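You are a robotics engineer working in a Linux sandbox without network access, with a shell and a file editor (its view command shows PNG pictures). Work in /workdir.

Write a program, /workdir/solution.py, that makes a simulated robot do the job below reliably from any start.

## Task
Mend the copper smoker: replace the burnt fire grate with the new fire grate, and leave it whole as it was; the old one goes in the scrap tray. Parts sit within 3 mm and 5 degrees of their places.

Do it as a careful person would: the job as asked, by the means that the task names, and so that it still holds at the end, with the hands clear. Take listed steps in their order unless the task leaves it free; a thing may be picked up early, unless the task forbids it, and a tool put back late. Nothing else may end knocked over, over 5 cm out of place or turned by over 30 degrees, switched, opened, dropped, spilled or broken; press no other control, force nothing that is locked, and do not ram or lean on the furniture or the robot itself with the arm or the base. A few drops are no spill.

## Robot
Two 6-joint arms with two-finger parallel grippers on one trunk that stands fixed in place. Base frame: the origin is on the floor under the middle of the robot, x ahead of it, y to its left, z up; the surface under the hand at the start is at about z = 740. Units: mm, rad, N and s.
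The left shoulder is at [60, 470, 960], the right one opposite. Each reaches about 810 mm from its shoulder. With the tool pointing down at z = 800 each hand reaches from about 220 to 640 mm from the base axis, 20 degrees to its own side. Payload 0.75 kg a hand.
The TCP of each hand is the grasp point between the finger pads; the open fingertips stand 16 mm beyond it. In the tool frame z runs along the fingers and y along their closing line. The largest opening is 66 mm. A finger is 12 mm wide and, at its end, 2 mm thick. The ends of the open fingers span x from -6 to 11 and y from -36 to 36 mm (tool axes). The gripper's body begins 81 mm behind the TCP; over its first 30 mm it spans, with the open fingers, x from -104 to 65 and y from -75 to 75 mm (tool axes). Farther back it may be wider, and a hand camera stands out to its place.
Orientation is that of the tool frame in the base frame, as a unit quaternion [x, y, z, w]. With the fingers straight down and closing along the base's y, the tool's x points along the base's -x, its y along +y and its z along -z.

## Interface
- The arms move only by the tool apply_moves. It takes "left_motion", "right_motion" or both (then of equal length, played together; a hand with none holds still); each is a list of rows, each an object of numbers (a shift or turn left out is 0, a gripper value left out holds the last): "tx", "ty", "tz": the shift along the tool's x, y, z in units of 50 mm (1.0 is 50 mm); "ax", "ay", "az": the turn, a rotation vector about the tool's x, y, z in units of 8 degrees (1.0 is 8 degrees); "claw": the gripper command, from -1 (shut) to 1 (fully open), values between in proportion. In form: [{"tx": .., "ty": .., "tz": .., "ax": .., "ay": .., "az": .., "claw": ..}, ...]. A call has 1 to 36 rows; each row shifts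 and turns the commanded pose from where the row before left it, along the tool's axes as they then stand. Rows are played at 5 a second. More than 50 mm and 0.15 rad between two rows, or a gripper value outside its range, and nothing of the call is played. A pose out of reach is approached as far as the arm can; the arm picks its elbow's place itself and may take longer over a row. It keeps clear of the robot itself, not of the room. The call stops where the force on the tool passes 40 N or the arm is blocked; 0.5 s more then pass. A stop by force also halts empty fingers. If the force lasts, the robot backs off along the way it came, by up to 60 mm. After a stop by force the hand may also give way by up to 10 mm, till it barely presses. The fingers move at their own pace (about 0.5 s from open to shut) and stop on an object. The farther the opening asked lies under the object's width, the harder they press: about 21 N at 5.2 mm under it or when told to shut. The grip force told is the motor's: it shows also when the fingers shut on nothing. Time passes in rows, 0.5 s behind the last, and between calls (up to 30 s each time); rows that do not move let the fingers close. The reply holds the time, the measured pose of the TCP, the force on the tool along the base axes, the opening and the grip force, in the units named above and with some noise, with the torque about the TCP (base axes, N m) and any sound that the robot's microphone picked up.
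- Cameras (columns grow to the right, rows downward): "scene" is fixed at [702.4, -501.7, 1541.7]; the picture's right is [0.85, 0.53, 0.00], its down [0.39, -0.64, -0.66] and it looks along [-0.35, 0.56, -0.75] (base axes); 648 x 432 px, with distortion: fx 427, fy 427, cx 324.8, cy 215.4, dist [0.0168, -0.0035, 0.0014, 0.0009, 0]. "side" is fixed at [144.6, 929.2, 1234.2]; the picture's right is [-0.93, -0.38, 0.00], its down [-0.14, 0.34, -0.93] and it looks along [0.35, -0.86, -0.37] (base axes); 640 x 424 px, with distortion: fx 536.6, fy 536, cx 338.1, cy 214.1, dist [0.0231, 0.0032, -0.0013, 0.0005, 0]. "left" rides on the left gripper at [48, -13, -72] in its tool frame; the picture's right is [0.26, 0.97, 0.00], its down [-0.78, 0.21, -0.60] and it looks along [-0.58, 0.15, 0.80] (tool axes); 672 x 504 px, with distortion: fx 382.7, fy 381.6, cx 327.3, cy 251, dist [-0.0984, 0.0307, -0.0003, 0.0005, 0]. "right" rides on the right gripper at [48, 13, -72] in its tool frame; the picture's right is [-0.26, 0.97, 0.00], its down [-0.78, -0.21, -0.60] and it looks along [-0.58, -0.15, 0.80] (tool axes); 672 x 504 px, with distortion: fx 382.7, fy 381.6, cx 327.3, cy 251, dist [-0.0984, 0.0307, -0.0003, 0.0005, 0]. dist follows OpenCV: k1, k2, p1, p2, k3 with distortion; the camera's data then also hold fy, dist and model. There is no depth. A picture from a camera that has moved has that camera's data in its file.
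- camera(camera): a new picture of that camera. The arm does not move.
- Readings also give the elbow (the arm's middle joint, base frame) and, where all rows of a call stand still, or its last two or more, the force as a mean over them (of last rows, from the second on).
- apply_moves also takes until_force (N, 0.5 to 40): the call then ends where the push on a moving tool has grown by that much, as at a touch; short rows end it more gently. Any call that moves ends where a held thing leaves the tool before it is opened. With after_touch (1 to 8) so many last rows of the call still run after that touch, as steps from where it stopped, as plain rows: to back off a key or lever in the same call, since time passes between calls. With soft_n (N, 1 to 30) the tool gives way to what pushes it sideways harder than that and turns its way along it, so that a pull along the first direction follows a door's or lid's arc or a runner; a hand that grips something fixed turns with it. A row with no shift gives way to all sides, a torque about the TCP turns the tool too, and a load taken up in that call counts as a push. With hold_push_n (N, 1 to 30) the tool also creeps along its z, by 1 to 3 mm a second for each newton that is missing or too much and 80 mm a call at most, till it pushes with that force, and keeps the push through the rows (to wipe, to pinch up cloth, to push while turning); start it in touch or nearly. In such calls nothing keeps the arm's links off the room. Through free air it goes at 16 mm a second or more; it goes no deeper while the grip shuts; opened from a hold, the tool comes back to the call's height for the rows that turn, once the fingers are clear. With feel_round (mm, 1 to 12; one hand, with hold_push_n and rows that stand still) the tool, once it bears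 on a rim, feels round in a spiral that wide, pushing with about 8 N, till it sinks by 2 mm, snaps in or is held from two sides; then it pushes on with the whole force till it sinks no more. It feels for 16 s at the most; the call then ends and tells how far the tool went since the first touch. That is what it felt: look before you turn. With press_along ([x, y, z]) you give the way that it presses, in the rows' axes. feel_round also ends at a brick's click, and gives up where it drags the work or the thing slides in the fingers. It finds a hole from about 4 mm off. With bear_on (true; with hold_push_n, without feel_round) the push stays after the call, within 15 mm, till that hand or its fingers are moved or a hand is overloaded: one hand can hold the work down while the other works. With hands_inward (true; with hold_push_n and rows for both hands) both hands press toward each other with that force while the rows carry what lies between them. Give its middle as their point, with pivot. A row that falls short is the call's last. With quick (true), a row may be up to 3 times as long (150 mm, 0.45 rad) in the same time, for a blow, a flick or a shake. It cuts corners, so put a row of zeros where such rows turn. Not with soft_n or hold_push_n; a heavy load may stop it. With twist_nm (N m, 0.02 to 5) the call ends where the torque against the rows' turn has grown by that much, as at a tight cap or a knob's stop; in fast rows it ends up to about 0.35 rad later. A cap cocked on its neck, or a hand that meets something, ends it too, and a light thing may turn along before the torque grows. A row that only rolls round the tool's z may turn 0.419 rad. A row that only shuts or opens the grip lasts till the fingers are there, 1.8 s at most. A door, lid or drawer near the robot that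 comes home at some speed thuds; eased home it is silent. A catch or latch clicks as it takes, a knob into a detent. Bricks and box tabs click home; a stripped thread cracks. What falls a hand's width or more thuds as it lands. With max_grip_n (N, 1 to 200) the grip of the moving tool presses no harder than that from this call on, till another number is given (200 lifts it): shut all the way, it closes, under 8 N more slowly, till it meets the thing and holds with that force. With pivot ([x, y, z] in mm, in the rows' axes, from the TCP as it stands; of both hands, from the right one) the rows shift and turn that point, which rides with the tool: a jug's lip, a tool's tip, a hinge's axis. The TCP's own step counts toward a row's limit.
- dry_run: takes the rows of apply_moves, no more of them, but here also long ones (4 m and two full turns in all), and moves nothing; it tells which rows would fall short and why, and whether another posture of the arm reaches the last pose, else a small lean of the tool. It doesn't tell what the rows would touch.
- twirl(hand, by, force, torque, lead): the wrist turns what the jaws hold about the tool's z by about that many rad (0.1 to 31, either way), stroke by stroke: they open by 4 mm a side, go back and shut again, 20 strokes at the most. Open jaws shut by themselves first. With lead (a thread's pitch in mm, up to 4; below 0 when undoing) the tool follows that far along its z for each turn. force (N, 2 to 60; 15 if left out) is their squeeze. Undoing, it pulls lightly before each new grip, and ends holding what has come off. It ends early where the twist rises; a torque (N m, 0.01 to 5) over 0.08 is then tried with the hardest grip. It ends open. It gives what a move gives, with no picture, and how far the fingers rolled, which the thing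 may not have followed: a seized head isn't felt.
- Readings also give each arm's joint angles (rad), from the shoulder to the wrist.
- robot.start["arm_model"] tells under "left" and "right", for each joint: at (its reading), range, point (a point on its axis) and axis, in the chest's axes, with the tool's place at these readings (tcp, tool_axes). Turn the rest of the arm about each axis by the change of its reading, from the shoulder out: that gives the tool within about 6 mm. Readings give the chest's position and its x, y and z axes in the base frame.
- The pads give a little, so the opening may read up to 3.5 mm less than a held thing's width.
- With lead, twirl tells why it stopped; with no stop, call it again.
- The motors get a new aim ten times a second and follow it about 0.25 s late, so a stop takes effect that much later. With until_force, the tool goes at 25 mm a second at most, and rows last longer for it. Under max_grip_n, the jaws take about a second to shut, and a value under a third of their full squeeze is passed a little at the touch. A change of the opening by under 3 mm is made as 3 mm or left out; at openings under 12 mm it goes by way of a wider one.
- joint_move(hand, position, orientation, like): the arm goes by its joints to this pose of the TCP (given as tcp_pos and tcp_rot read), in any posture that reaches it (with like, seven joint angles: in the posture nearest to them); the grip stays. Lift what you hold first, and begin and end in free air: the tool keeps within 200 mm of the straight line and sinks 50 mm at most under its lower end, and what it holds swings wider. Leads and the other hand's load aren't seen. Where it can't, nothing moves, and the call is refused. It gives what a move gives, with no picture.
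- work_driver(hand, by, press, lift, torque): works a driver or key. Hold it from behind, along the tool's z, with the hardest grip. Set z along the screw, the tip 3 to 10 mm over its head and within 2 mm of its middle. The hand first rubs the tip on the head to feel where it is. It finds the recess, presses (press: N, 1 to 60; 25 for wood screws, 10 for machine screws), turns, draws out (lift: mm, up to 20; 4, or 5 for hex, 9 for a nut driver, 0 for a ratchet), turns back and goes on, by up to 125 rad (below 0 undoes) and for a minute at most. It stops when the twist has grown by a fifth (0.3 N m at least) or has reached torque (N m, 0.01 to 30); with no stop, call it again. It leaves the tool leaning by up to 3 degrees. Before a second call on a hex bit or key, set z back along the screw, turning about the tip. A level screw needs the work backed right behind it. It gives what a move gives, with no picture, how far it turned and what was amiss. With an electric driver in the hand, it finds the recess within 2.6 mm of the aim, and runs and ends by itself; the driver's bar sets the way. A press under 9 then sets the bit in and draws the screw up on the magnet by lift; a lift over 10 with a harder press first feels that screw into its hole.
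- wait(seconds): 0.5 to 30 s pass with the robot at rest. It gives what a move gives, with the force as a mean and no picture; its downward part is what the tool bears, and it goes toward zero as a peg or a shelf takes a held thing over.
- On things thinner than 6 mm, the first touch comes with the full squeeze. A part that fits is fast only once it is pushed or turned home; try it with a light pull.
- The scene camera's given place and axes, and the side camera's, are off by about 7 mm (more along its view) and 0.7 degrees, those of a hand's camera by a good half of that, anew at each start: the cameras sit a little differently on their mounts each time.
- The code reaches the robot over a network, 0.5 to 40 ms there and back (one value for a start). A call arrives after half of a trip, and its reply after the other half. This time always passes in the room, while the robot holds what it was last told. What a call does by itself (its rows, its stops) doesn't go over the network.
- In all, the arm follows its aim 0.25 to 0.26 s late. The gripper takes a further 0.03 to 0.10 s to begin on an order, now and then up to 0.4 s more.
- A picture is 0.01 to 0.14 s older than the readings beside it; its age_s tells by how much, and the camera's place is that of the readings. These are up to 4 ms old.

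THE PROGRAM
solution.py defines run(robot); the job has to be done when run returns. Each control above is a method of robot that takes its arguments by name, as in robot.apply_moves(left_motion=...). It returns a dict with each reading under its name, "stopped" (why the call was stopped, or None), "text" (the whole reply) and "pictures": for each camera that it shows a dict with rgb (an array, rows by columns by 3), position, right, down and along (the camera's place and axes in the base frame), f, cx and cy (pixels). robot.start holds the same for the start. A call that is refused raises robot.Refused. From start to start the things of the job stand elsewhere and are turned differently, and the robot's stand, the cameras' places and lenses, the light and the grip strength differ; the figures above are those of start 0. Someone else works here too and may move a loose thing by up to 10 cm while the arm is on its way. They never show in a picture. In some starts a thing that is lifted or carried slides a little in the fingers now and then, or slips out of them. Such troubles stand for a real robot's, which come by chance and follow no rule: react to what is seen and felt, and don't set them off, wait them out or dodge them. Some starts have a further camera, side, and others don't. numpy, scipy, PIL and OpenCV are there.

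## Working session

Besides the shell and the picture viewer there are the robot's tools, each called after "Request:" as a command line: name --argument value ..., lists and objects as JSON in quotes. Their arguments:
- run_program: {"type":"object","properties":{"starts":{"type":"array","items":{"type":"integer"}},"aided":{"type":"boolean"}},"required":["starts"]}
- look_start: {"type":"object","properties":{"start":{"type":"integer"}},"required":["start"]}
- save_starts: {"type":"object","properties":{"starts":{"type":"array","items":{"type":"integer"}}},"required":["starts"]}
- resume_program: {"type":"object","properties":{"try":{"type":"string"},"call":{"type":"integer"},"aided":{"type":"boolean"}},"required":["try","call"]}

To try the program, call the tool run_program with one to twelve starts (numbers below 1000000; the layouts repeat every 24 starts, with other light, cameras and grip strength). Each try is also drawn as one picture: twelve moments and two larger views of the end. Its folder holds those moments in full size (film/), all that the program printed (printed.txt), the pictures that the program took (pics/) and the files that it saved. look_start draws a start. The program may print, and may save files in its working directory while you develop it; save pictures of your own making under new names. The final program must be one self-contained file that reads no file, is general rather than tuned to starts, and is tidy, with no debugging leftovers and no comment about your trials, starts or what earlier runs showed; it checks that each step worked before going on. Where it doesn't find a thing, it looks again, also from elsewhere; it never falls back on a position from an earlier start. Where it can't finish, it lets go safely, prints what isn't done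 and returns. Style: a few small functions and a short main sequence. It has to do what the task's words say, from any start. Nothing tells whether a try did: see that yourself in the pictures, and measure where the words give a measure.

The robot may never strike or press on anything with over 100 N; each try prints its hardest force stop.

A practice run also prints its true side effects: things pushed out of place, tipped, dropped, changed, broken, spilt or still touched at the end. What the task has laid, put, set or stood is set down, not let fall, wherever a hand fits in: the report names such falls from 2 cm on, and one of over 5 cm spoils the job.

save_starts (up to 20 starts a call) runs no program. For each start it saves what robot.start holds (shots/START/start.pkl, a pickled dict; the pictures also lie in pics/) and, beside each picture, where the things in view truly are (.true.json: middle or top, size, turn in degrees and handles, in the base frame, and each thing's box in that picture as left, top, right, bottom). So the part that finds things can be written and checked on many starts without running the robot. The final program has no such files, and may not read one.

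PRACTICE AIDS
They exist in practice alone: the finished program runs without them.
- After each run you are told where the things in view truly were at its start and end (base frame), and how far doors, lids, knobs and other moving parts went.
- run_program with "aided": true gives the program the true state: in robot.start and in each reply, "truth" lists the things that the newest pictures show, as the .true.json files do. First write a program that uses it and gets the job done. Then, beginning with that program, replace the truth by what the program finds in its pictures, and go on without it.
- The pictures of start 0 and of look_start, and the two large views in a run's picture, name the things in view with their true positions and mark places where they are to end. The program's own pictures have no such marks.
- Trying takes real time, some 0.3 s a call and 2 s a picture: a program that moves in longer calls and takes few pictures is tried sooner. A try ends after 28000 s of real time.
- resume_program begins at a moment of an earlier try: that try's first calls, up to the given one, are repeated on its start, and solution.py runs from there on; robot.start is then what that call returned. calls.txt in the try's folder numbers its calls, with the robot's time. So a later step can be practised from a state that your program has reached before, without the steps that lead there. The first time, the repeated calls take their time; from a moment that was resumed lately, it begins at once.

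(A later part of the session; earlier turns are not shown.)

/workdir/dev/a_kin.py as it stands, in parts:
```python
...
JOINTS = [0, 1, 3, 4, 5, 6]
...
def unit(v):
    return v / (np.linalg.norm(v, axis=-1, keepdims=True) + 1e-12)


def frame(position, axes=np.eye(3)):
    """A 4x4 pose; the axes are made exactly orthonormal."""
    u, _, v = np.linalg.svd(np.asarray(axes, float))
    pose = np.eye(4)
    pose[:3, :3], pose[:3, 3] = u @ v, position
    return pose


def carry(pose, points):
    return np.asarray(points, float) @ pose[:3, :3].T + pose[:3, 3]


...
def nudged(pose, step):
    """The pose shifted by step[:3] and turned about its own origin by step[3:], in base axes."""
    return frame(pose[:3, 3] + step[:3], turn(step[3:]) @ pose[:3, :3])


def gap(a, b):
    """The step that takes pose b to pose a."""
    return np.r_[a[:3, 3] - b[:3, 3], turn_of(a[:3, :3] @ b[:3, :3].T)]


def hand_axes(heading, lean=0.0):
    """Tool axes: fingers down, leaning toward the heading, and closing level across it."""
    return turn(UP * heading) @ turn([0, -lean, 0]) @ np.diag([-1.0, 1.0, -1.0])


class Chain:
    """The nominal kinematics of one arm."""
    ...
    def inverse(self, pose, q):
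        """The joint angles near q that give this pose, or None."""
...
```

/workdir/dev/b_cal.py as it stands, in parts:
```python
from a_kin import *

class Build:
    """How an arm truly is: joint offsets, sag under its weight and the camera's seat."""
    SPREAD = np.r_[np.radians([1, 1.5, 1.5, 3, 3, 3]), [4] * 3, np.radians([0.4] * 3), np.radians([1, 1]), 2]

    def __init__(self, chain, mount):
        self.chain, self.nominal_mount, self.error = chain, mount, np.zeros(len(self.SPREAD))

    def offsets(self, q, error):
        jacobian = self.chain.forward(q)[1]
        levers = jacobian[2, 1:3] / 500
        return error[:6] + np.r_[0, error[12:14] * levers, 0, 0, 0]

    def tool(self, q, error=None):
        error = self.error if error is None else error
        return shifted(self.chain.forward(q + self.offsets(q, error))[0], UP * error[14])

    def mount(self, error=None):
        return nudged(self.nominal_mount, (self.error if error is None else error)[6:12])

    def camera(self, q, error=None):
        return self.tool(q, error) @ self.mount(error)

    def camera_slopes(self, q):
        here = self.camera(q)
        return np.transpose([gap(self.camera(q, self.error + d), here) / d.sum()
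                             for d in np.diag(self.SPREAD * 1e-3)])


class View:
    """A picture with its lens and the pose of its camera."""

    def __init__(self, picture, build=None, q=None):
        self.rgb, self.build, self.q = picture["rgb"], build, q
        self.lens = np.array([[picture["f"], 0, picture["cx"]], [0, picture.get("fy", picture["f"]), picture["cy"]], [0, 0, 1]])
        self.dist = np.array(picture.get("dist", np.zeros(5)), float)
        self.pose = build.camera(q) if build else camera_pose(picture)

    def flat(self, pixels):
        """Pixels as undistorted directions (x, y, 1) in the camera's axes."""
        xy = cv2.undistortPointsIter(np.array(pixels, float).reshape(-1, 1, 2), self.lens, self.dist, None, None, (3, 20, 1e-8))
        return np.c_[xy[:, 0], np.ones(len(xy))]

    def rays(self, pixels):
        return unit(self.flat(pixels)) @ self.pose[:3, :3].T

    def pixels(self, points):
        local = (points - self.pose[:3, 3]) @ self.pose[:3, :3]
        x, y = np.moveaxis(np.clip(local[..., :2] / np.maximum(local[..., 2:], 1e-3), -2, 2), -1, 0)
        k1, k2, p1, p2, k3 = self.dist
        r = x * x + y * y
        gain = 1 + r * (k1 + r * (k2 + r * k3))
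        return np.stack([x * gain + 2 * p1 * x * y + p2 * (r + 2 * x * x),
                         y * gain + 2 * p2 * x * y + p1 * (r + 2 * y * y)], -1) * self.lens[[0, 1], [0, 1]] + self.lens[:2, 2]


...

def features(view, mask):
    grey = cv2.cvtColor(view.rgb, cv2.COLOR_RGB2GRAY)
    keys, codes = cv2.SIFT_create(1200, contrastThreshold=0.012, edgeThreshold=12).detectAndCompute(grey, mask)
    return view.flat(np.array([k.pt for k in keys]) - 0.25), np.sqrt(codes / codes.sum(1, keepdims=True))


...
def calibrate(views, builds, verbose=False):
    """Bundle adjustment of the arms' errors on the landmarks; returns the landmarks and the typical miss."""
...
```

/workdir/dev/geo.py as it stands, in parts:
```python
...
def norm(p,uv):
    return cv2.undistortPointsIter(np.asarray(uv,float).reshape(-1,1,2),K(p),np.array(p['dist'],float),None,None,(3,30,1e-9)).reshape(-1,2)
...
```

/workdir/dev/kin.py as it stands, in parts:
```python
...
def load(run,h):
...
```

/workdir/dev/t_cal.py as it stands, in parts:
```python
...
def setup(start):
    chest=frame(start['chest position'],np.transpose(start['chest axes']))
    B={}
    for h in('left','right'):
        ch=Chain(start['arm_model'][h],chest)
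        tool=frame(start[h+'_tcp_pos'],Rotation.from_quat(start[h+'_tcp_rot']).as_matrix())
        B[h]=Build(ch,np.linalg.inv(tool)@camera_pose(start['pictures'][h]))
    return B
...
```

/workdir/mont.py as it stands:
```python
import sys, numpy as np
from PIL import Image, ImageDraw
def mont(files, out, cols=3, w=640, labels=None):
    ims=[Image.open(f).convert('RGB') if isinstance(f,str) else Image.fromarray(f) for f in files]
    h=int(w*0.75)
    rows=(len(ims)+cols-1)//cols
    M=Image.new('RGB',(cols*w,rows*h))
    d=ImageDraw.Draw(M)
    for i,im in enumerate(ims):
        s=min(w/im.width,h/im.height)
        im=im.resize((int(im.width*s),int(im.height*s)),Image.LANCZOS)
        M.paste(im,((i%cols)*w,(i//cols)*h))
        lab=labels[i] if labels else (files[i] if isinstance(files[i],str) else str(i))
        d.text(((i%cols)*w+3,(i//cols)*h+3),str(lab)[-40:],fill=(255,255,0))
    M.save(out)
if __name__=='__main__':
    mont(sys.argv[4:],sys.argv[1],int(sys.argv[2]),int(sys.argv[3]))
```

```bash
cd /workdir/dev; grep -n "cmd\|stopped" runs/005_start4/printed.txt | head -3 | cut -c1-400; head -3 runs/005_start4/printed.txt; cat > hy2.py <<'E'
from t_cal import *
start,rec=pickle.load(open(sys.argv[1]+'/rec.pkl','rb')); B=setup(start)
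for h in('left','right'):
    prev=None
    for k,(tag,T,r) in enumerate(rec):
        ch=B[h].chain
        q=np.array(r[h+'_joint angles'])[JOINTS]; qc=ch.inverse(T[h],q)
        if prev is not None and (h=='left' and k<75 or k<47 and k%2): print(h[0],tag,np.degrees(qc-prev).round(1),np.degrees(qc-q),(np.array(r[h+'_tcp_pos'])-T[h][:3,3]).round(1))
        prev=qc
E
python3 hy2.py runs/005_start4
```

```text
39:left cmd [340. 400. 790.] err [1.  0.1 1.2] [0.03 0.34 0.09] None F [2.1, -0.8, 3.9] None w 66.0 0.1 137.7 {}
40:left cmd [340. 400. 720.] err [ 0.6 -0.7 36.8] [0.14 0.22 0.09] stopped in row 14 (left hand): the force on the tool changed by as much as was asked; the commanded pose now lies on the row's line, as far along as the tool got F [-1.8, -0.5, 1.3] None w 66.0 0.0 141.0 {}
61:stopped in row 14 (left hand): the force on the tool changed by as much as was asked; the commanded pose now lies on the row's line, as far along as the tool got
clock: 1.3
left_tcp_pos: [340.4, 257.8, 1029.0]
left_tcp_rot: [0.34, 0.94, 0.005, -0.018]
l jm [0. 0. 0. 0. 0. 0.] [-0.11 -1.74 -0.13 -0.   -0.23 -0.06] [  0.6  -1.6 -10.9]
l j [2. 2. 2. 2. 2. 2.] [ 0.23 -0.2  -0.02  0.1   0.51  0.04] [ 2.2  0.  -1.5]
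l j [0.2 0.2 0.2 0.2 0.2 0.2] [0.43 0.   0.01 0.08 0.37 0.25] [ 2.9  1.  -0. ]
l j [0.2 0.2 0.2 0.2 0.2 0.2] [ 0.11 -0.03 -0.02  0.1   0.51 -0.07] [ 2.1 -0.2 -0.5]
l j [0.2 0.2 0.2 0.2 0.2 0.2] [ 0.2  -0.34  0.01  0.19  0.31  0.13] [ 2.   0.8 -2.3]
l j [-0.2 -0.1 -0.1 -0.2 -0.2 -0.2] [ 0.05 -0.49 -0.26  0.04  0.16 -0.02] [ 0.2  0.4 -4. ]
l j [-0.2 -0.2 -0.1 -0.2 -0.2 -0.2] [-0.1  -0.64 -0.41  0.12  0.01 -0.17] [-1.   0.5 -5.4]
l j [-0.2 -0.2 -0.1 -0.2 -0.2 -0.1] [-0.25 -0.79 -0.56  0.03 -0.14 -0.32] [-2.4  0.3 -6.8]
l j [-0.2 -0.2 -0.1 -0.2 -0.2 -0.1] [-0.17 -0.94 -0.59 -0.12 -0.23 -0.36] [-3.   0.2 -8.2]
l j [-0.2 -0.2 -0.1 -0.2 -0.2 -0.1] [-0.15 -1.09 -0.46 -0.27 -0.38 -0.33] [-2.7 -0.3 -8.2]
l j [-0.2 -0.2 -0.1 -0.2 -0.2 -0.1] [-0.3  -1.24 -0.49  0.09 -0.53 -0.48] [-2.9  0.6 -9.6]
l j [-0.1 -0.2 -0.1 -0.2 -0.2 -0.2] [-0.05 -1.39 -0.59 -0.06 -0.57 -0.35] [ -2.5   1.4 -10.7]
l j [-0.1 -0.1 -0.2 -0.1 -0.1 -0.2] [-0.09 -1.54 -0.39  0.08 -0.49 -0.15] [ -1.5   0.8 -11. ]
l j [-0.1 -0.1 -0.1 -0.1 -0.2 -0.1] [ 0.05 -1.69 -0.37 -0.07 -0.47 -0.02] [ -1.    0.9 -11.5]
l j [-0.2 -0.2 -0.1 -0.2 -0.2 -0.2] [-0.1  -1.84 -0.52  0.12 -0.39 -0.17] [ -1.6   0.6 -13.1]
l j [-0.1 -0.1 -0.1 -0.1 -0.2 -0.2] [-0.02 -1.88 -0.67  0.14 -0.08 -0.14] [ -0.5   0.5 -14.1]
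l j [-0.2 -0.1 -0.2 -0.2 -0.1 -0.2] [-0.17 -1.63 -0.71  0.22 -0.12 -0.29] [ -1.7   0.  -13.6]
l j [-0.2 -0.2 -0.1 -0.2 -0.2 -0.2] [-0.15 -1.78 -0.74 -0.04 -0.15 -0.22] [ -1.9  -0.3 -14.2]
l j [-0.2 -0.2 -0.1 -0.2 -0.2 -0.1] [-0.18 -1.7  -0.83 -0.02 -0.13 -0.25] [ -2.5  -0.1 -14.1]
l j [-0.2 -0.2 -0.1 -0.2 -0.2 -0.2] [-0.33 -1.79 -0.75 -0.06 -0.05 -0.4 ] [ -1.9  -1.1 -14.6]
l j [-0.1 -0.1 -0.2 -0.1 -0.1 -0.1] [-0.2  -1.94 -0.39  0.02 -0.2  -0.38] [ -0.8  -1.5 -13.4]
l j [-0.1 -0.2 -0.1 -0.2 -0.2 -0.1] [-0.17 -2.09 -0.25 -0.13 -0.35 -0.24] [ -0.5  -1.3 -13.6]
l j [-0.2 -0.2 -0.2 -0.1 -0.1 -0.2] [-0.32 -1.84 -0.4   0.01 -0.21 -0.39] [ -0.9  -1.7 -13. ]
l j [0.2 0.2 0.1 0.2 0.2 0.2] [-0.06 -1.69 -0.25  0.16 -0.06 -0.24] [  0.8  -1.  -11.1]
l j [0.2 0.2 0.1 0.1 0.2 0.2] [-0.02 -1.42 -0.1   0.02  0.09 -0.09] [ 1.8 -1.  -9.3]
l j [0.2 0.2 0.1 0.1 0.2 0.2] [ 0.13 -1.27  0.05  0.06  0.12  0.  ] [ 2.6 -0.8 -7.7]
l j [0.1 0.2 0.1 0.2 0.2 0.1] [ 0.1  -1.12 -0.09  0.09  0.27  0.04] [ 1.9 -0.8 -7.6]
l j [0.1 0.2 0.1 0.2 0.2 0.1] [-0.15 -0.97  0.06  0.24 -0.04 -0.1 ] [ 0.9 -0.8 -5.6]
l j [0.2 0.2 0.1 0.1 0.2 0.2] [ 0.   -0.82 -0.02  0.39  0.11  0.05] [ 1.6  0.2 -5. ]
l j [0.1 0.1 0.1 0.1 0.2 0.2] [ 0.04 -0.67  0.13  0.03  0.15  0.08] [ 2.1 -0.9 -3.5]
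l j [0.1 0.2 0.1 0.2 0.2 0.1] [ 0.02 -0.52 -0.    0.18  0.3   0.01] [ 1.9 -0.4 -3.5]
l j [0.2 0.2 0.1 0.2 0.2 0.2] [ 0.17 -0.37 -0.08  0.04  0.33  0.16] [ 1.6 -0.4 -2.4]
l j [0.1 0.2 0.2 0.1 0.1 0.1] [-0.09 -0.22 -0.33  0.19  0.37 -0.1 ] [ 0.1 -0.8 -2.9]
l j [0.2 0.1 0.2 0.1 0.2 0.1] [-0.05 -0.07 -0.18  0.06  0.46  0.05] [ 0.6 -0.5 -1.3]
l j [0.1 0.2 0.1 0.2 0.2 0.1] [-0.01 -0.04 -0.03  0.21  0.21  0.03] [ 0.8 -0.4 -0.7]
l j [0.2 0.1 0.2 0.1 0.2 0.2] [0.14 0.05 0.06 0.13 0.02 0.18] [0.8 0.3 0.2]
l j [0.1 0.1 0.2 0.2 0.1 0.1] [ 0.29 -0.03 -0.13  0.1   0.17  0.33] [ 1.3  0.9 -0.4]
l j [0.2 0.1 0.1 0.2 0.1 0.1] [ 0.15  0.12 -0.44  0.14  0.32  0.25] [ 0.1  1.9 -1.7]
l j [0.1 0.1 0.1 0.2 0.2 0.1] [ 0.18 -0.01 -0.29  0.12  0.01  0.35] [-0.3  2.1 -1.8]
l j [0.2 0.2 0.1 0.1 0.2 0.2] [ 0.28  0.14 -0.14  0.27  0.16  0.38] [ 0.8  2.1 -0.4]
l j [0.1 0.1 0.2 0.2 0.1 0.1] [ 0.2  -0.11 -0.11  0.08 -0.03  0.13] [ 0.8  1.3 -1. ]
l j [-3. -3. -3. -3. -3. -3.] [ 0.01 -2.02 -0.64 -0.23 -0.11 -0.06] [ -0.7  -0.7 -15.8]
l j [3. 3. 3. 3. 3. 3.] [0.2  0.   0.01 0.19 0.31 0.42] [ 2.   0.6 -0.1]
l j [-3. -3. -3. -3. -3. -3.] [-0.11 -1.91 -0.53  0.11 -0.4  -0.29] [ -0.9   0.1 -14.4]
l j [1.5 1.5 1.5 1.5 1.5 1.5] [ 0.19 -0.35 -0.    0.12  0.3   0.12] [ 2. -0. -2.]
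l j [-0.5 -0.5 -0.5 -0.5 -0.5 -0.5] [ 0.03 -0.85 -0.5  -0.21 -0.2  -0.09] [-1.8 -0.  -7.4]
l r [ 4.3  1.3  2.7 -0.6 -5.8  4.3] [ 0.18 -0.12 -0.08 -0.17 -0.24  0.28] [-0.4  1.  -1.2]
l r [-8.7 -4.5 -4.  -0.   8.5 -8.7] [-0.03 -2.07 -0.29 -0.12  0.04  0.02] [  1.8  -1.8 -14.2]
l r [ 2.8 -2.8  6.2  0.  -3.4  2.8] [ 0.3  -1.68 -0.18 -0.12 -0.3   0.29] [  1.5  -0.2 -10.1]
l r [ 0.8  5.4 -5.8  0.   0.3  0.8] [ 0.48 -0.2  -0.72 -0.12 -0.09  0.52] [-0.3  3.5 -4.7]
l r [-0.6  0.   0.5 -0.  -0.6 -0.6] [ 0.13 -0.24 -0.18 -0.12 -0.3   0.12] [-1.   0.8 -2.1]
l r [-0.2 -1.1 -0.8 -0.   1.9 -0.2] [ 0.2  -1.31 -0.79 -0.12  0.3   0.13] [  0.1   0.3 -12.1]
l r [ 2.8  0.2 -3.   0.   2.8  2.8] [ 0.51 -1.1  -0.58 -0.12  0.1   0.67] [ 1.9  1.9 -9.9]
l r [-1.7  2.2  0.4 -0.  -2.6 -1.7] [ 0.12 -0.42 -0.1  -0.12 -0.43  0.17] [-0.6  0.9 -3. ]
l r [ 0.2  3.7  2.1  0.  -5.8  0.2] [ 0.35 -0.32  0.13 -0.12 -0.3   0.39] [ 0.9  1.5 -1.3]
l r [-0.4 -5.9  3.1 -0.   2.8 -0.4] [-0.05 -1.83  0.29 -0.12 -0.09 -0.  ] [  2.2  -2.3 -10. ]
l r [-0.6  2.2 -5.5 -0.   3.3 -0.6] [-0.09 -0.29 -0.64 -0.12  0.09 -0.04] [-1.7 -0.1 -4.8]
l r [-0.1  0.1  0.7 -0.  -0.7 -0.1] [-0.07 -0.23  0.05 -0.12 -0.48 -0.02] [-1.1 -0.2 -1. ]
l r [ 0.5 -1.4  2.1  0.  -0.7  0.5] [ 0.27 -1.59  0.25 -0.12 -0.3   0.32] [ 2.3 -0.2 -8.2]
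l r [ 0.3 -7.   2.8 -0.   4.3  0.3] [ 0.18 -1.75  0.11 -0.12  0.12  0.23] [ 4.  -1.8 -9.3]
l r [-0.6  8.1 -2.5 -0.  -5.6 -0.6] [-0.05 -0.01 -0.57 -0.12 -0.54 -0.06] [-3.9  1.8 -3.1]
l r [-0.5 -2.1  3.2 -0.  -1.1 -0.5] [-0.05 -1.91  0.3  -0.12 -0.54 -0.01] [  0.7  -1.5 -10. ]
l r [ 1.9 -5.1  3.8  0.   1.4  1.9] [ 0.11 -1.92  0.16 -0.12  0.24  0.16] [ 3.1 -2.3 -9.8]
l r [-0.4  5.7 -8.  -0.   2.3 -0.4] [-0.19 -0.26 -0.4  -0.12 -0.12 -0.26] [-2.1 -0.6 -3.4]
l r [-0.   0.4  1.5 -0.  -2.  -0. ] [-0.23 -0.22  0.2  -0.12 -0.46 -0.29] [-1.5 -1.6 -0.2]
l r [-0.3 -0.2 -0.4  0.   0.6 -0.3] [-0.38 -0.46 -0.2  -0.12  0.11 -0.39] [-1.2 -2.8 -3.6]
l r [-0.5  0.   0.7 -0.  -0.8 -0.5] [-0.44 -0.42  0.42 -0.12 -0.54 -0.39] [-1.3 -2.7  0.1]
l r [-0.4 -0.7  2.3 -0.  -1.6 -0.4] [-0.19 -1.13  0.41 -0.12 -0.52 -0.26] [-0.1 -2.4 -4.5]
l r [-0.9  0.6 -1.1 -0.   0.5 -0.9] [-0.25 -0.55 -0.3  -0.12  0.02 -0.26] [-1.3 -1.2 -4.4]
l r [ 0.3 -0.9 -1.4  0.   2.3  0.3] [ 0.13 -1.46 -0.7  -0.12  0.18  0.07] [  0.2   0.5 -12.5]
l r [ 1.6  1.4 -2.5  0.   1.1  1.6] [ 0.27 -0.37 -0.35 -0.12 -0.06  0.32] [ 0.3  1.6 -3.4]
l r [-0.8 -0.5  2.  -0.  -1.5 -0.8] [ 0.06 -0.84  0.64 -0.12 -0.75 -0.01] [ 0.8 -1.  -1.6]
l r [-0.4  0.3  1.4 -0.  -1.7 -0.4] [-0.09 -0.51  0.52 -0.01 -0.68 -0.04] [-0.4 -1.1 -0.1]
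l r [ 2.6 -3.1  2.   0.   1.1  2.6] [ 0.3  -1.96  0.36 -0.12 -0.04  0.41] [ 4.1 -1.5 -9.7]
r jm [0. 0. 0. 0. 0. 0.] [-0.23 -2.29 -0.01  0.12  0.04 -0.32] [ -1.9   0.5 -17.1]
r j [0.2 0.2 0.2 0.2 0.2 0.2] [ 0.14 -0.09  0.01  0.19  0.35  0.39] [ 1.6 -0.9 -1. ]
r j [0.2 0.2 0.2 0.2 0.2 0.2] [ 0.14 -0.21 -0.1   0.19  0.34 -0.07] [ 1.  -1.3 -2.1]
r j [-0.1 -0.2 -0.1 -0.1 -0.2 -0.1] [-0.16 -0.57 -0.29  0.01 -0.19  0.09] [-2.7 -1.2 -5.9]
r j [-0.2 -0.2 -0.1 -0.1 -0.2 -0.2] [-0.06 -0.98 -0.41 -0.18 -0.26  0.14] [-3.7 -1.4 -8.6]
r j [-0.1 -0.2 -0.1 -0.1 -0.2 -0.2] [-0.13 -1.28 -0.6   0.1  -0.16  0.01] [ -4.3  -2.6 -11.7]
r j [-0.1 -0.2 -0.1 -0.1 -0.2 -0.1] [ 0.02 -1.58 -0.79  0.03 -0.17  0.11] [ -4.5  -3.7 -14.8]
r j [-0.2 -0.2 -0.1 -0.2 -0.2 -0.2] [ 0.07 -1.77 -0.68 -0.22 -0.24 -0.08] [ -4.5  -3.5 -16.6]
r j [-0.2 -0.2 -0.1 -0.1 -0.2 -0.2] [-0.06 -2.07 -0.53  0.11 -0.25  0.2 ] [ -4.   -3.3 -18. ]
r j [-0.1 -0.2 -0.1 -0.2 -0.2 -0.1] [-0.07 -2.37 -0.71 -0.07 -0.04  0.13] [ -4.6  -2.2 -20.9]
r j [-0.2 -0.2 -0.1 -0.1 -0.2 -0.2] [-0.14 -2.38 -0.78  0.03 -0.28 -0.  ] [ -5.6  -3.2 -21.7]
r j [-0.2 -0.2 -0.1 -0.2 -0.2 -0.1] [-0.04 -2.11 -0.91 -0.27 -0.06  0.1 ] [ -5.3  -2.7 -20.3]
r j [0.1 0.2 0.1 0.2 0.2 0.1] [ 0.14 -1.69 -0.61  0.03  0.35  0.28] [ -1.3  -2.5 -15.9]
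r j [0.2 0.2 0.1 0.1 0.2 0.2] [ 0.04 -1.39 -0.31 -0.01  0.31  0.18] [ -0.5  -1.  -12. ]
r j [0.2 0.2 0.1 0.1 0.2 0.2] [ 0.23 -1.09 -0.12 -0.12  0.15  0.43] [ 0.2 -2.  -8.7]
r j [0.1 0.2 0.1 0.2 0.2 0.1] [ 0.07 -0.79 -0.28  0.18  0.33  0.21] [-0.3 -1.5 -7.2]
r j [0.1 0.2 0.1 0.2 0.2 0.1] [ 0.02 -0.49 -0.1   0.2   0.35  0.22] [ 0.5 -0.8 -4.1]
r j [0.2 0.2 0.1 0.1 0.2 0.2] [-0.13 -0.19 -0.03  0.21  0.02  0.01] [-0.7 -0.1 -1.6]
r j [0.1 0.1 0.2 0.2 0.1 0.1] [-0.06 -0.29  0.1   0.11  0.03  0.19] [ 0.1 -0.5 -1.6]
r j [0.1 0.2 0.1 0.1 0.2 0.1] [ 0.06 -0.16  0.17  0.12  0.16  0.32] [ 1.  -0.1 -0.6]
r j [0.1 0.1 0.2 0.2 0.1 0.2] [ 0.14 -0.38  0.19  0.02  0.06 -0.07] [ 1.  -0.4 -1.9]
r j [3. 3. 3. 3. 3. 3.] [ 0.25 -0.21  0.02  0.08  0.11  0.33] [ 0.9 -1.5 -1.6]
r j [1.5 1.5 1.5 1.5 1.5 1.5] [ 0.24 -0.91  0.    0.13  0.45  0.1 ] [ 2.2 -1.4 -6.6]
```

```bash
cd /workdir
cd dev; cat > b_see.py <<'E'
from a_kin import *


# ---------------------------------------------------------------- pictures

def camera_pose(picture):
    return frame(picture["position"], np.transpose([picture["right"], picture["down"], picture["along"]]))


def sample(image, pixels):
    """The image's values at these pixels; zero outside it."""
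    flat = np.zeros((-(-pixels[..., 0].size // 1024) * 1024, 2), np.float32)
    flat[:pixels[..., 0].size] = pixels.reshape(-1, 2)
    values = cv2.remap(image, flat.reshape(-1, 1024, 2), None, cv2.INTER_LINEAR)
    return values.reshape((len(flat),) + image.shape[2:])[:pixels[..., 0].size].reshape(pixels.shape[:-1] + image.shape[2:])


class View:
    """A picture with its lens and the pose of its camera."""

    def __init__(self, picture, pose):
        self.rgb, self.pose, self.slopes = picture["rgb"], pose, {}
        self.focal = np.array([picture["f"], picture.get("fy", picture["f"])])
        self.middle = np.array([picture["cx"], picture["cy"]])
        self.dist = np.array(picture.get("dist", np.zeros(5)), float)
        self.free = np.ones(self.rgb.shape[:2], np.float32)

    @property
    def eye(self):
        return self.pose[:3, 3]

    def flat(self, pixels):
        """Pixels as undistorted directions (x, y, 1) in the camera's axes."""
        bent = (np.reshape(pixels, (-1, 1, 2)) - self.middle) / self.focal
        xy = cv2.undistortPointsIter(bent, np.eye(3), self.dist, None, None, (3, 20, 1e-8))
        return np.c_[xy[:, 0], np.ones(len(xy))]

    def pixels(self, points):
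        local = (points - self.eye) @ self.pose[:3, :3]
        x, y = np.moveaxis(np.clip(local[..., :2] / np.maximum(local[..., 2:], 1e-3), -2, 2), -1, 0)
        k1, k2, p1, p2, k3 = self.dist
        r = x * x + y * y
        gain = 1 + r * (k1 + r * (k2 + r * k3))
        bent = [x * gain + 2 * p1 * x * y + p2 * (r + 2 * x * x), y * gain + 2 * p2 * x * y + p1 * (r + 2 * y * y)]
        return np.stack(bent, -1) * self.focal + self.middle

    def outline(self, points, tangents):
        """Pixels of points on an edge, and the directions across the edge there."""
        pixels = self.pixels(points)
        return pixels, unit(self.pixels(points + 0.1 * tangents) - pixels)[..., ::-1] * [-1, 1]

    def contrast(self, pixels, across, blur):
        """How steeply the colour changes at these pixels in these directions."""
        if blur not in self.slopes:
            soft = cv2.GaussianBlur(np.log(self.rgb.astype(np.float32) + 10), (0, 0), blur)
            self.slopes[blur] = [cv2.Sobel(soft, -1, *d, scale=blur * 0.3) for d in ((1, 0), (0, 1))]
        gx, gy = (sample(g, pixels) for g in self.slopes[blur])
        return np.linalg.norm(gx * across[..., :1] + gy * across[..., 1:], axis=-1)

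    def evidence(self, points, tangents, blur):
        """From 0 to 1: how well the picture shows an edge at each of these points."""
        pixels, across = self.outline(points, tangents)
        sharp = self.contrast(pixels, across, blur) - 1.5 * self.contrast(pixels, across[..., ::-1] * [-1, 1], blur)
        return np.clip(sharp / 0.15, 0, 1) * sample(self.free, pixels)

    def edges(self, points, tangents, reach):
        """For each point: the pixel of the best edge within reach, the direction across it and a weight."""
        pixels, across = self.outline(points, tangents)
        steps = np.arange(-reach, reach + 0.1, 0.5)
        line = pixels[:, None] + steps[:, None] * across[:, None]
        power = self.contrast(line, across[:, None], 1.0)
        peak = (power[:, 1:-1] >= power[:, :-2]) & (power[:, 1:-1] > power[:, 2:])
        merit = np.sqrt(power[:, 1:-1]) * peak * np.exp(-(steps[1:-1] / reach) ** 2)
        n, k = np.arange(len(pixels)), merit.argmax(1) + 1
        before, top, after = power[n, k - 1], power[n, k], power[n, k + 1]
        shift = steps[k] + np.clip(0.25 * (before - after) / (before - 2 * top + after - 1e-9), -0.25, 0.25)
        weight = np.clip(top / 0.08 - 0.4, 0, 1) * peak[n, k - 1] * (sample(self.free, line).min(1) > 0.9)
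        return pixels + shift[:, None] * across, across, weight


def fit_edges(views, edges_of, state, spread, reaches=(6, 4, 3, 2)):
    """Bends `state` till the edges that edges_of(view, state) predicts lie on those of the pictures.

    edges_of gives points and tangents in the thing's own axes, and a function from a state to the thing's pose.
    Returns the state, its covariance and the share of the visible edge points that were met."""
    start, state = np.array(state, float), np.array(state, float)
    for reach in reaches:
        misses, slopes, weights, visible = [], [], [], 0
        for view in views:
            points, tangents, pose_of = edges_of(view, state)
            if not len(points):
                continue
            pose = pose_of(state)
            found, across, weight = view.edges(carry(pose, points), tangents @ pose[:3, :3].T, reach)
            here = view.pixels(carry(pose, points))
            visible += (sample(view.free, here) > 0.9).sum()
            misses.append(((found - here) * across).sum(1))
            slopes.append(np.transpose([((view.pixels(carry(pose_of(state + d), points)) - here) * across).sum(1) / d.sum()
                                        for d in np.diag(np.multiply(spread, 1e-3))]))
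            weights.append(weight)
        if not misses:
            return state, np.diag(np.square(spread)), 0.0
        miss, slope, weight = np.concatenate(misses), np.vstack(slopes), np.concatenate(weights)
        step = np.zeros_like(state)
        for scale in (reach, reach / 2, reach / 3, reach / 4):
            trust = weight / (1 + ((miss - slope @ step) / scale) ** 2) ** 2 * 0.5
            cover = np.linalg.inv(slope.T @ (slope * trust[:, None]) + np.diag(np.power(spread, -2.0)))
            step = cover @ (slope.T @ (miss * trust) + (start - state) / np.square(spread))
        state = state + step
    return state, cover, (weight * (np.abs(miss - slope @ step) < 1.0)).sum() / max(visible, 30)


def grid(*axes):
    return np.stack(np.meshgrid(*axes, indexing="ij"), -1).reshape(-1, len(axes))


def finger_edges():
    """Points and tangents along the outline of the open fingers, in the tool's axes."""
    lines = [((0.7, 33, 16), (7.5, 33, 16), 12), ((-1.7, 33.2, 13.5), (-16.5, 37.2, -29), 24), ((9.7, 36.6, 13), (15.3, 47.7, -14), 24)]
    points = np.vstack([np.linspace(a, b, n) for a, b, n in lines])
    tangents = np.vstack([np.tile(unit(np.subtract(b, a)), (n, 1)) for a, b, n in lines])
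    return np.vstack([points, points * [1, -1, 1]]), np.vstack([tangents, tangents * [1, -1, 1]])


def camera_seat(pictures, mount):
    """Where the hand's camera truly sits, from the open fingers in its pictures."""
    view = View({**pictures[0], "rgb": np.median([p["rgb"] for p in pictures], axis=0)}, mount)
    points, tangents = finger_edges()
    shifts = grid(np.arange(-12, 13, 1.5), np.arange(-12, 13, 1.5), np.arange(-14, 15, 2.0))
    shift = shifts[view.evidence(points + shifts[:, None], tangents, 3.0).sum(1).argmax()]
    state, _, share = fit_edges([view], lambda v, s: (points, tangents, lambda s: nudged(np.eye(4), s)),
                                np.r_[shift, 0, 0, 0], [5, 5, 5, 0.003, 0.003, 0.003], (8, 5, 3, 2))
    return np.linalg.inv(nudged(np.eye(4), state)) @ mount, share


def finger_shadow(view, tool, width):
    """Marks the part of a hand camera's picture that the fingers hide."""
    shape = np.array([(-2, -1, 17.5), (10.5, -1, 17.5), (10.5, 3.5, 17.5), (-2, 3.5, 17.5), (-26, 4, -52), (25, -1, -52),
                      (22, 22, -28), (-18, 22, -28), (25, 45, -52), (-26, 45, -52)])
    ends = np.vstack([np.linspace(a, b, 9) for a in shape for b in shape])
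    for side in (-1, 1):
        pixels = view.pixels(carry(tool, (ends + [0, width / 2, 0]) * [1, side, 1]))
        cv2.fillConvexPoly(view.free, cv2.convexHull(np.int32(pixels)), 0)
E
python3 - <<'E'
s=open('b_cal.py').read()
a=s.index("class View:"); b=s.index("def features(")
s=s[:a]+s[b:]
s=s.replace("from a_kin import *","from b_see import *\n\n\n# ---------------------------------------------------------------- calibration")
s=s.replace("[4] * 3, np.radians([0.4] * 3)","[0.3] * 3, np.radians([0.3] * 3)")
s=s.replace("""        return nudged(self.nominal_mount, (self.error if error is None else error)[6:12])""","""        return nudged(np.eye(4), (self.error if error is None else error)[6:12]) @ self.seat""")
s=s.replace("self.chain, self.nominal_mount, self.error","self.chain, self.seat, self.error")
s=s.replace("def features(view, mask):","def features(view):").replace("detectAndCompute(grey, mask)","detectAndCompute(grey, np.uint8(view.free))")
open('c_cal.py','w').write(s)
E
rm b_cal.py
cat > t_cal.py <<'E'
import sys,time,pickle
from c_cal import *
np.set_printoptions(suppress=True,linewidth=200,precision=2)
def setup(start):
    chest=frame(start['chest position'],np.transpose(start['chest axes']))
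    B={}
    for h in('left','right'):
        ch=Chain(start['arm_model'][h],chest)
        tool=frame(start[h+'_tcp_pos'],Rotation.from_quat(start[h+'_tcp_rot']).as_matrix())
        B[h]=Build(ch,np.linalg.inv(tool)@camera_pose(start['pictures'][h])); B[h].nominal=B[h].seat
    return B
def mkview(l,B):
    h=l['cam']; b=B[h]
    tool=camera_pose(l['pic'])@np.linalg.inv(b.nominal)
    q=b.chain.inverse(tool,np.array(l['r'][h+'_joint angles'])[JOINTS])
    v=View(l['pic'],b.camera(q)); v.build=b; v.q=q
    finger_shadow(v,b.tool(q),l['r'][h+'_gripper_width'])
    return v
def show(b):
    e=b.error; return f"dq {np.degrees(e[:6])} cam {e[6:9]} {np.degrees(e[9:12])} sag {np.degrees(e[12:14])} z {e[14]:.1f}"
if __name__=='__main__':
  for run in sys.argv[1:]:
    D=pickle.load(open(run+'/log.pkl','rb'))
    B=setup(D['start'])
    V={}
    for h in B:
        L=[l for l in D['log'] if l['cam']==h and l['r'].get(h+'_mean force') is not None]
        t=time.time(); B[h].seat,sh=camera_seat([l['pic'] for l in L[:9]],B[h].nominal); print(h,gap(B[h].seat,B[h].nominal)*[1,1,1,57,57,57],sh,time.time()-t)
        V[h]=[mkview(l,B) for l in L]
        for v in V[h]: v.spots,v.codes=features(v)
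    ref=None
    for sel in (slice(0,30,2),slice(0,10),slice(10,20),slice(20,30)):
        for b in B.values(): b.error*=0
        vs=V['left'][sel]+V['right'][sel]
        for v in vs: v.pose=v.build.camera(v.q)
        t=time.time(); pl,_=calibrate(vs,list(B.values()),True); print('time',time.time()-t, np.histogram(pl[:,2],np.arange(720,765,2.5))[0])
        for h in B: print(h,show(B[h]))
        T={h:[B[h].tool(B[h].chain.inverse(frame(p,hand_axes(-.7*s,ln)),B[h].chain.at)) for p in ([400,130*s,1000],[400,130*s,870],[350,300*s,780]) for ln in (0,.4)] for h,s in(('left',1),('right',-1))}
        if ref is None: ref=T
        else:
            for h in B:
                g=np.array([gap(a,b) for a,b in zip(T[h],ref[h])]); g[:,3:]*=57.3
                print('   diff',h,g.mean(0),g.std(0))
E
OMP_NUM_THREADS=2 python3 t_cal.py runs/004_start4 runs/004_start0 | cut -c1-190
cat > /tmp/m.py <<'E'
import sys; sys.path.insert(0,'/workdir/dev'); sys.path.insert(0,'/workdir')
from t_cal import *
from mont import mont
D=pickle.load(open('/workdir/runs/005_start4/log.pkl','rb')); B=setup(D['start'])
B['left'].seat,_=camera_seat([D['start']['pictures']['left']],B['left'].nominal)
ims=[]
for l in D['log']:
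    v=mkview(l,B); im=(255*(v.rgb/255)**.6).astype(np.uint8); im[v.free<.5,0]=200; ims.append(im)
mont(ims,'/workdir/v/a.png',3,500)
E
python3 /tmp/m.py
```

```text
left [-4.13  4.99  4.96  0.13 -0.05 -0.3 ] 1.0 0.40830421447753906
right [ 1.73 -0.08  2.51  0.09  0.03 -0.12] 1.0 0.4141421318054199
pts 764 level 185 miss 0.25569853800255304 play [0.43 0.58 0.78] [0.13 0.11 0.04] [144 102 110 145 156 175 192 137 136 101 131  98 103 119 158 121 100  54  70 145  95 102  75 128 105  46 129
time 10.912407159805298 [42 25 15 11  5 11 17 99 94  6  1  3  2  3  4 10  6]
left dq [-1.24  0.7  -0.06  3.01 -2.17 -0.33] cam [-0.2   0.61  0.08] [-0.06  0.03  0.01] sag [ 0.19 -0.  ] z -14.0
right dq [-1.05 -0.49  0.78  2.69 -2.78  0.23] cam [ 0.05 -0.23  0.15] [0.12 0.13 0.  ] sag [-0.78  0.26] z -12.6
pts 494 level 125 miss 0.22360156432558578 play [0.29 0.2  0.24] [0.03 0.04 0.03] [138  91  79 103  84  78 145 143 140  53 141 159  88 106  54  84  62 129 113  79]
time 5.210771083831787 [28 10  8  9  3  7  7 54 77  9  7  6  4  3 10  0  3]
left dq [-1.48  0.24  0.16  3.12 -2.58 -0.39] cam [0.28 0.3  0.32] [ 0.01 -0.08  0.01] sag [ 0.17 -0.43] z -14.5
right dq [-0.99  0.35  0.54  2.34 -2.62  0.08] cam [ 0.14 -0.02  0.2 ] [0.2  0.11 0.  ] sag [0.01 0.25] z -10.0
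   diff left [ 0.56  1.85  0.89 -0.23 -0.26  0.27] [0.24 0.57 0.26 0.18 0.09 0.08]
   diff right [ 0.59  0.18  2.54 -0.24 -0.13  0.39] [0.24 0.43 0.75 0.06 0.16 0.12]
pts 516 level 140 miss 0.24128002963876063 play [0.44 0.7  0.76] [0.14 0.12 0.05] [131 127 145 122 114 108  95 115 117  68  82 120  93 120  43 112 126 101 103  63]
time 4.760901927947998 [41 18  5  7  5 10  3 75 70  9  4  4  5  3  4  1  5]
left dq [-1.47  0.44  0.74  3.02 -2.47 -0.55] cam [0.02 0.31 0.09] [-0.13 -0.19  0.01] sag [-0.03  0.34] z -10.6
right dq [-0.89  0.79 -0.14  2.57 -3.08  0.44] cam [ 0.19 -0.46  0.16] [0.05 0.16 0.  ] sag [-0.27 -0.9 ] z -6.1
   diff left [-0.98  2.91  1.16  0.22  0.17  0.04] [1.37 0.6  0.55 0.11 0.05 0.05]
   diff right [ 0.62  1.47  1.5  -0.26  0.17 -0.01] [0.55 0.58 0.81 0.07 0.08 0.04]
pts 410 level 84 miss 0.20992617775324712 play [0.15 0.21 0.17] [0.03 0.03 0.04] [ 80  44  74 109  78  55 112  78 101  81  33  72  97  88  86 107  97  99  57  96]
time 4.4328413009643555 [28 16  8  5  4  6  4 35 52 10  3  4  5  1  2  5  2]
left dq [-1.46  1.41 -0.12  3.05 -2.69 -0.22] cam [-0.05  0.23  0.13] [-0.03  0.09  0.  ] sag [ 0.28 -0.19] z -6.6
right dq [-1.    0.72  0.25  2.34 -2.92  0.15] cam [0.07 0.09 0.17] [0.09 0.12 0.  ] sag [-0.03  0.08] z -8.0
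   diff left [1.41 1.07 2.73 0.14 0.17 0.38] [0.97 1.1  0.74 0.17 0.04 0.08]
   diff right [ 1.89  0.96  2.58 -0.23 -0.19  0.29] [0.27 0.36 0.48 0.06 0.14 0.1 ]
left [ 3.68 -3.97  1.4   0.12  0.01 -0.13] 0.9916666666666667 0.348879337310791
right [ 5.38  0.02 -4.75  0.04  0.01 -0.13] 1.0 0.27709150314331055
pts 656 level 101 miss 0.23242510641275752 play [0.2  0.22 0.14] [0.04 0.03 0.04] [ 77  70 165 137  97 104  97 109 177  63 156  44  69 176 175 103 100  23  58 144  87 118  66 143  89  28 123
time 10.252784967422485 [20 23 10  9  8  9  2 43 65 13 14  7  8  6 15 10 11]
left dq [-1.15  0.27  0.6   1.63  1.28  2.09] cam [-0.02  0.45  0.27] [ 0.06 -0.13 -0.02] sag [ 0.45 -0.04] z -14.0
right dq [ 1.19  1.06 -0.75 -2.86  0.77  2.7 ] cam [-0.39  0.07  0.24] [-0.06 -0.    0.03] sag [ 0.13 -0.05] z -10.2
pts 393 level 48 miss 0.2137003002730971 play [0.19 0.29 0.15] [0.04 0.03 0.04] [ 63 121  42  63 133 130 102 102  87  37 100 125  42  76  18  71  63 121  90  33]
time 5.610968828201294 [ 5  5  8  4  2  4  7 17 34  8  8  3  5  3  4  8  4]
left dq [-1.14  0.39  0.5   1.32  1.09  2.09] cam [0.06 0.23 0.27] [ 0.02 -0.09 -0.02] sag [ 0.33 -0.33] z -8.9
right dq [ 1.09  0.58 -0.78 -2.8   0.48  2.73] cam [-0.46 -0.05  0.21] [-0.17  0.04  0.03] sag [ 0.04 -0.68] z -9.5
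   diff left [ 0.5   0.58  3.17  0.27 -0.09 -0.14] [0.44 0.15 0.52 0.05 0.04 0.09]
   diff right [ 0.29 -0.85  2.15  0.22 -0.24 -0.16] [0.45 0.47 0.35 0.11 0.12 0.06]
pts 454 level 95 miss 0.2116518410131666 play [0.14 0.25 0.18] [0.05 0.02 0.04] [ 87  52 103 157 104 148 164  57  70 104  61 107 104 122  44  65  95 109  69  41]
time 4.616608381271362 [14  6 11  6  9 10  4 51 51  5  3  3  2  3  6  2  7]
left dq [-1.22  1.33  0.34  1.66  1.01  2.06] cam [0.19 0.21 0.2 ] [ 0.04 -0.17 -0.02] sag [ 0.6  -0.03] z -7.1
right dq [ 0.96  1.19 -0.81 -2.74  0.52  2.65] cam [-0.15  0.    0.29] [-0.16  0.09  0.03] sag [ 0.16 -0.4 ] z -7.2
   diff left [ 1.11 -0.33  1.38  0.27  0.32  0.08] [0.83 0.96 0.69 0.08 0.05 0.04]
   diff right [ 0.9  -1.24  1.57  0.03  0.05 -0.24] [0.28 0.42 0.4  0.1  0.06 0.07]
pts 385 level 25 miss 0.2053958692197191 play [0.16 0.16 0.15] [0.02 0.01 0.03] [124  45  58 173  69  92 170 114 164 155  27  40  67  54  36 109  47  64  15  18]
time 4.216756343841553 [ 3  0  0  1  1  1  6 14 14  4  6  5  6  4  7  8  8]
left dq [-0.89 -0.21  0.26  1.45  1.69  2.34] cam [-0.08  0.16 -0.01] [-0.06 -0.13 -0.02] sag [ 0.25 -0.08] z 0.6
right dq [ 1.29  0.37 -0.63 -3.02  0.95  2.67] cam [-0.21  0.12 -0.04] [-0.06 -0.07  0.03] sag [0.07 0.17] z 0.9
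   diff left [-0.12 -1.87 18.22 -0.13 -0.24 -0.12] [1.12 0.95 0.43 0.18 0.03 0.1 ]
   diff right [-0.02  0.45 15.89  0.23 -0.44  0.21] [0.66 0.73 0.8  0.05 0.01 0.07]
```

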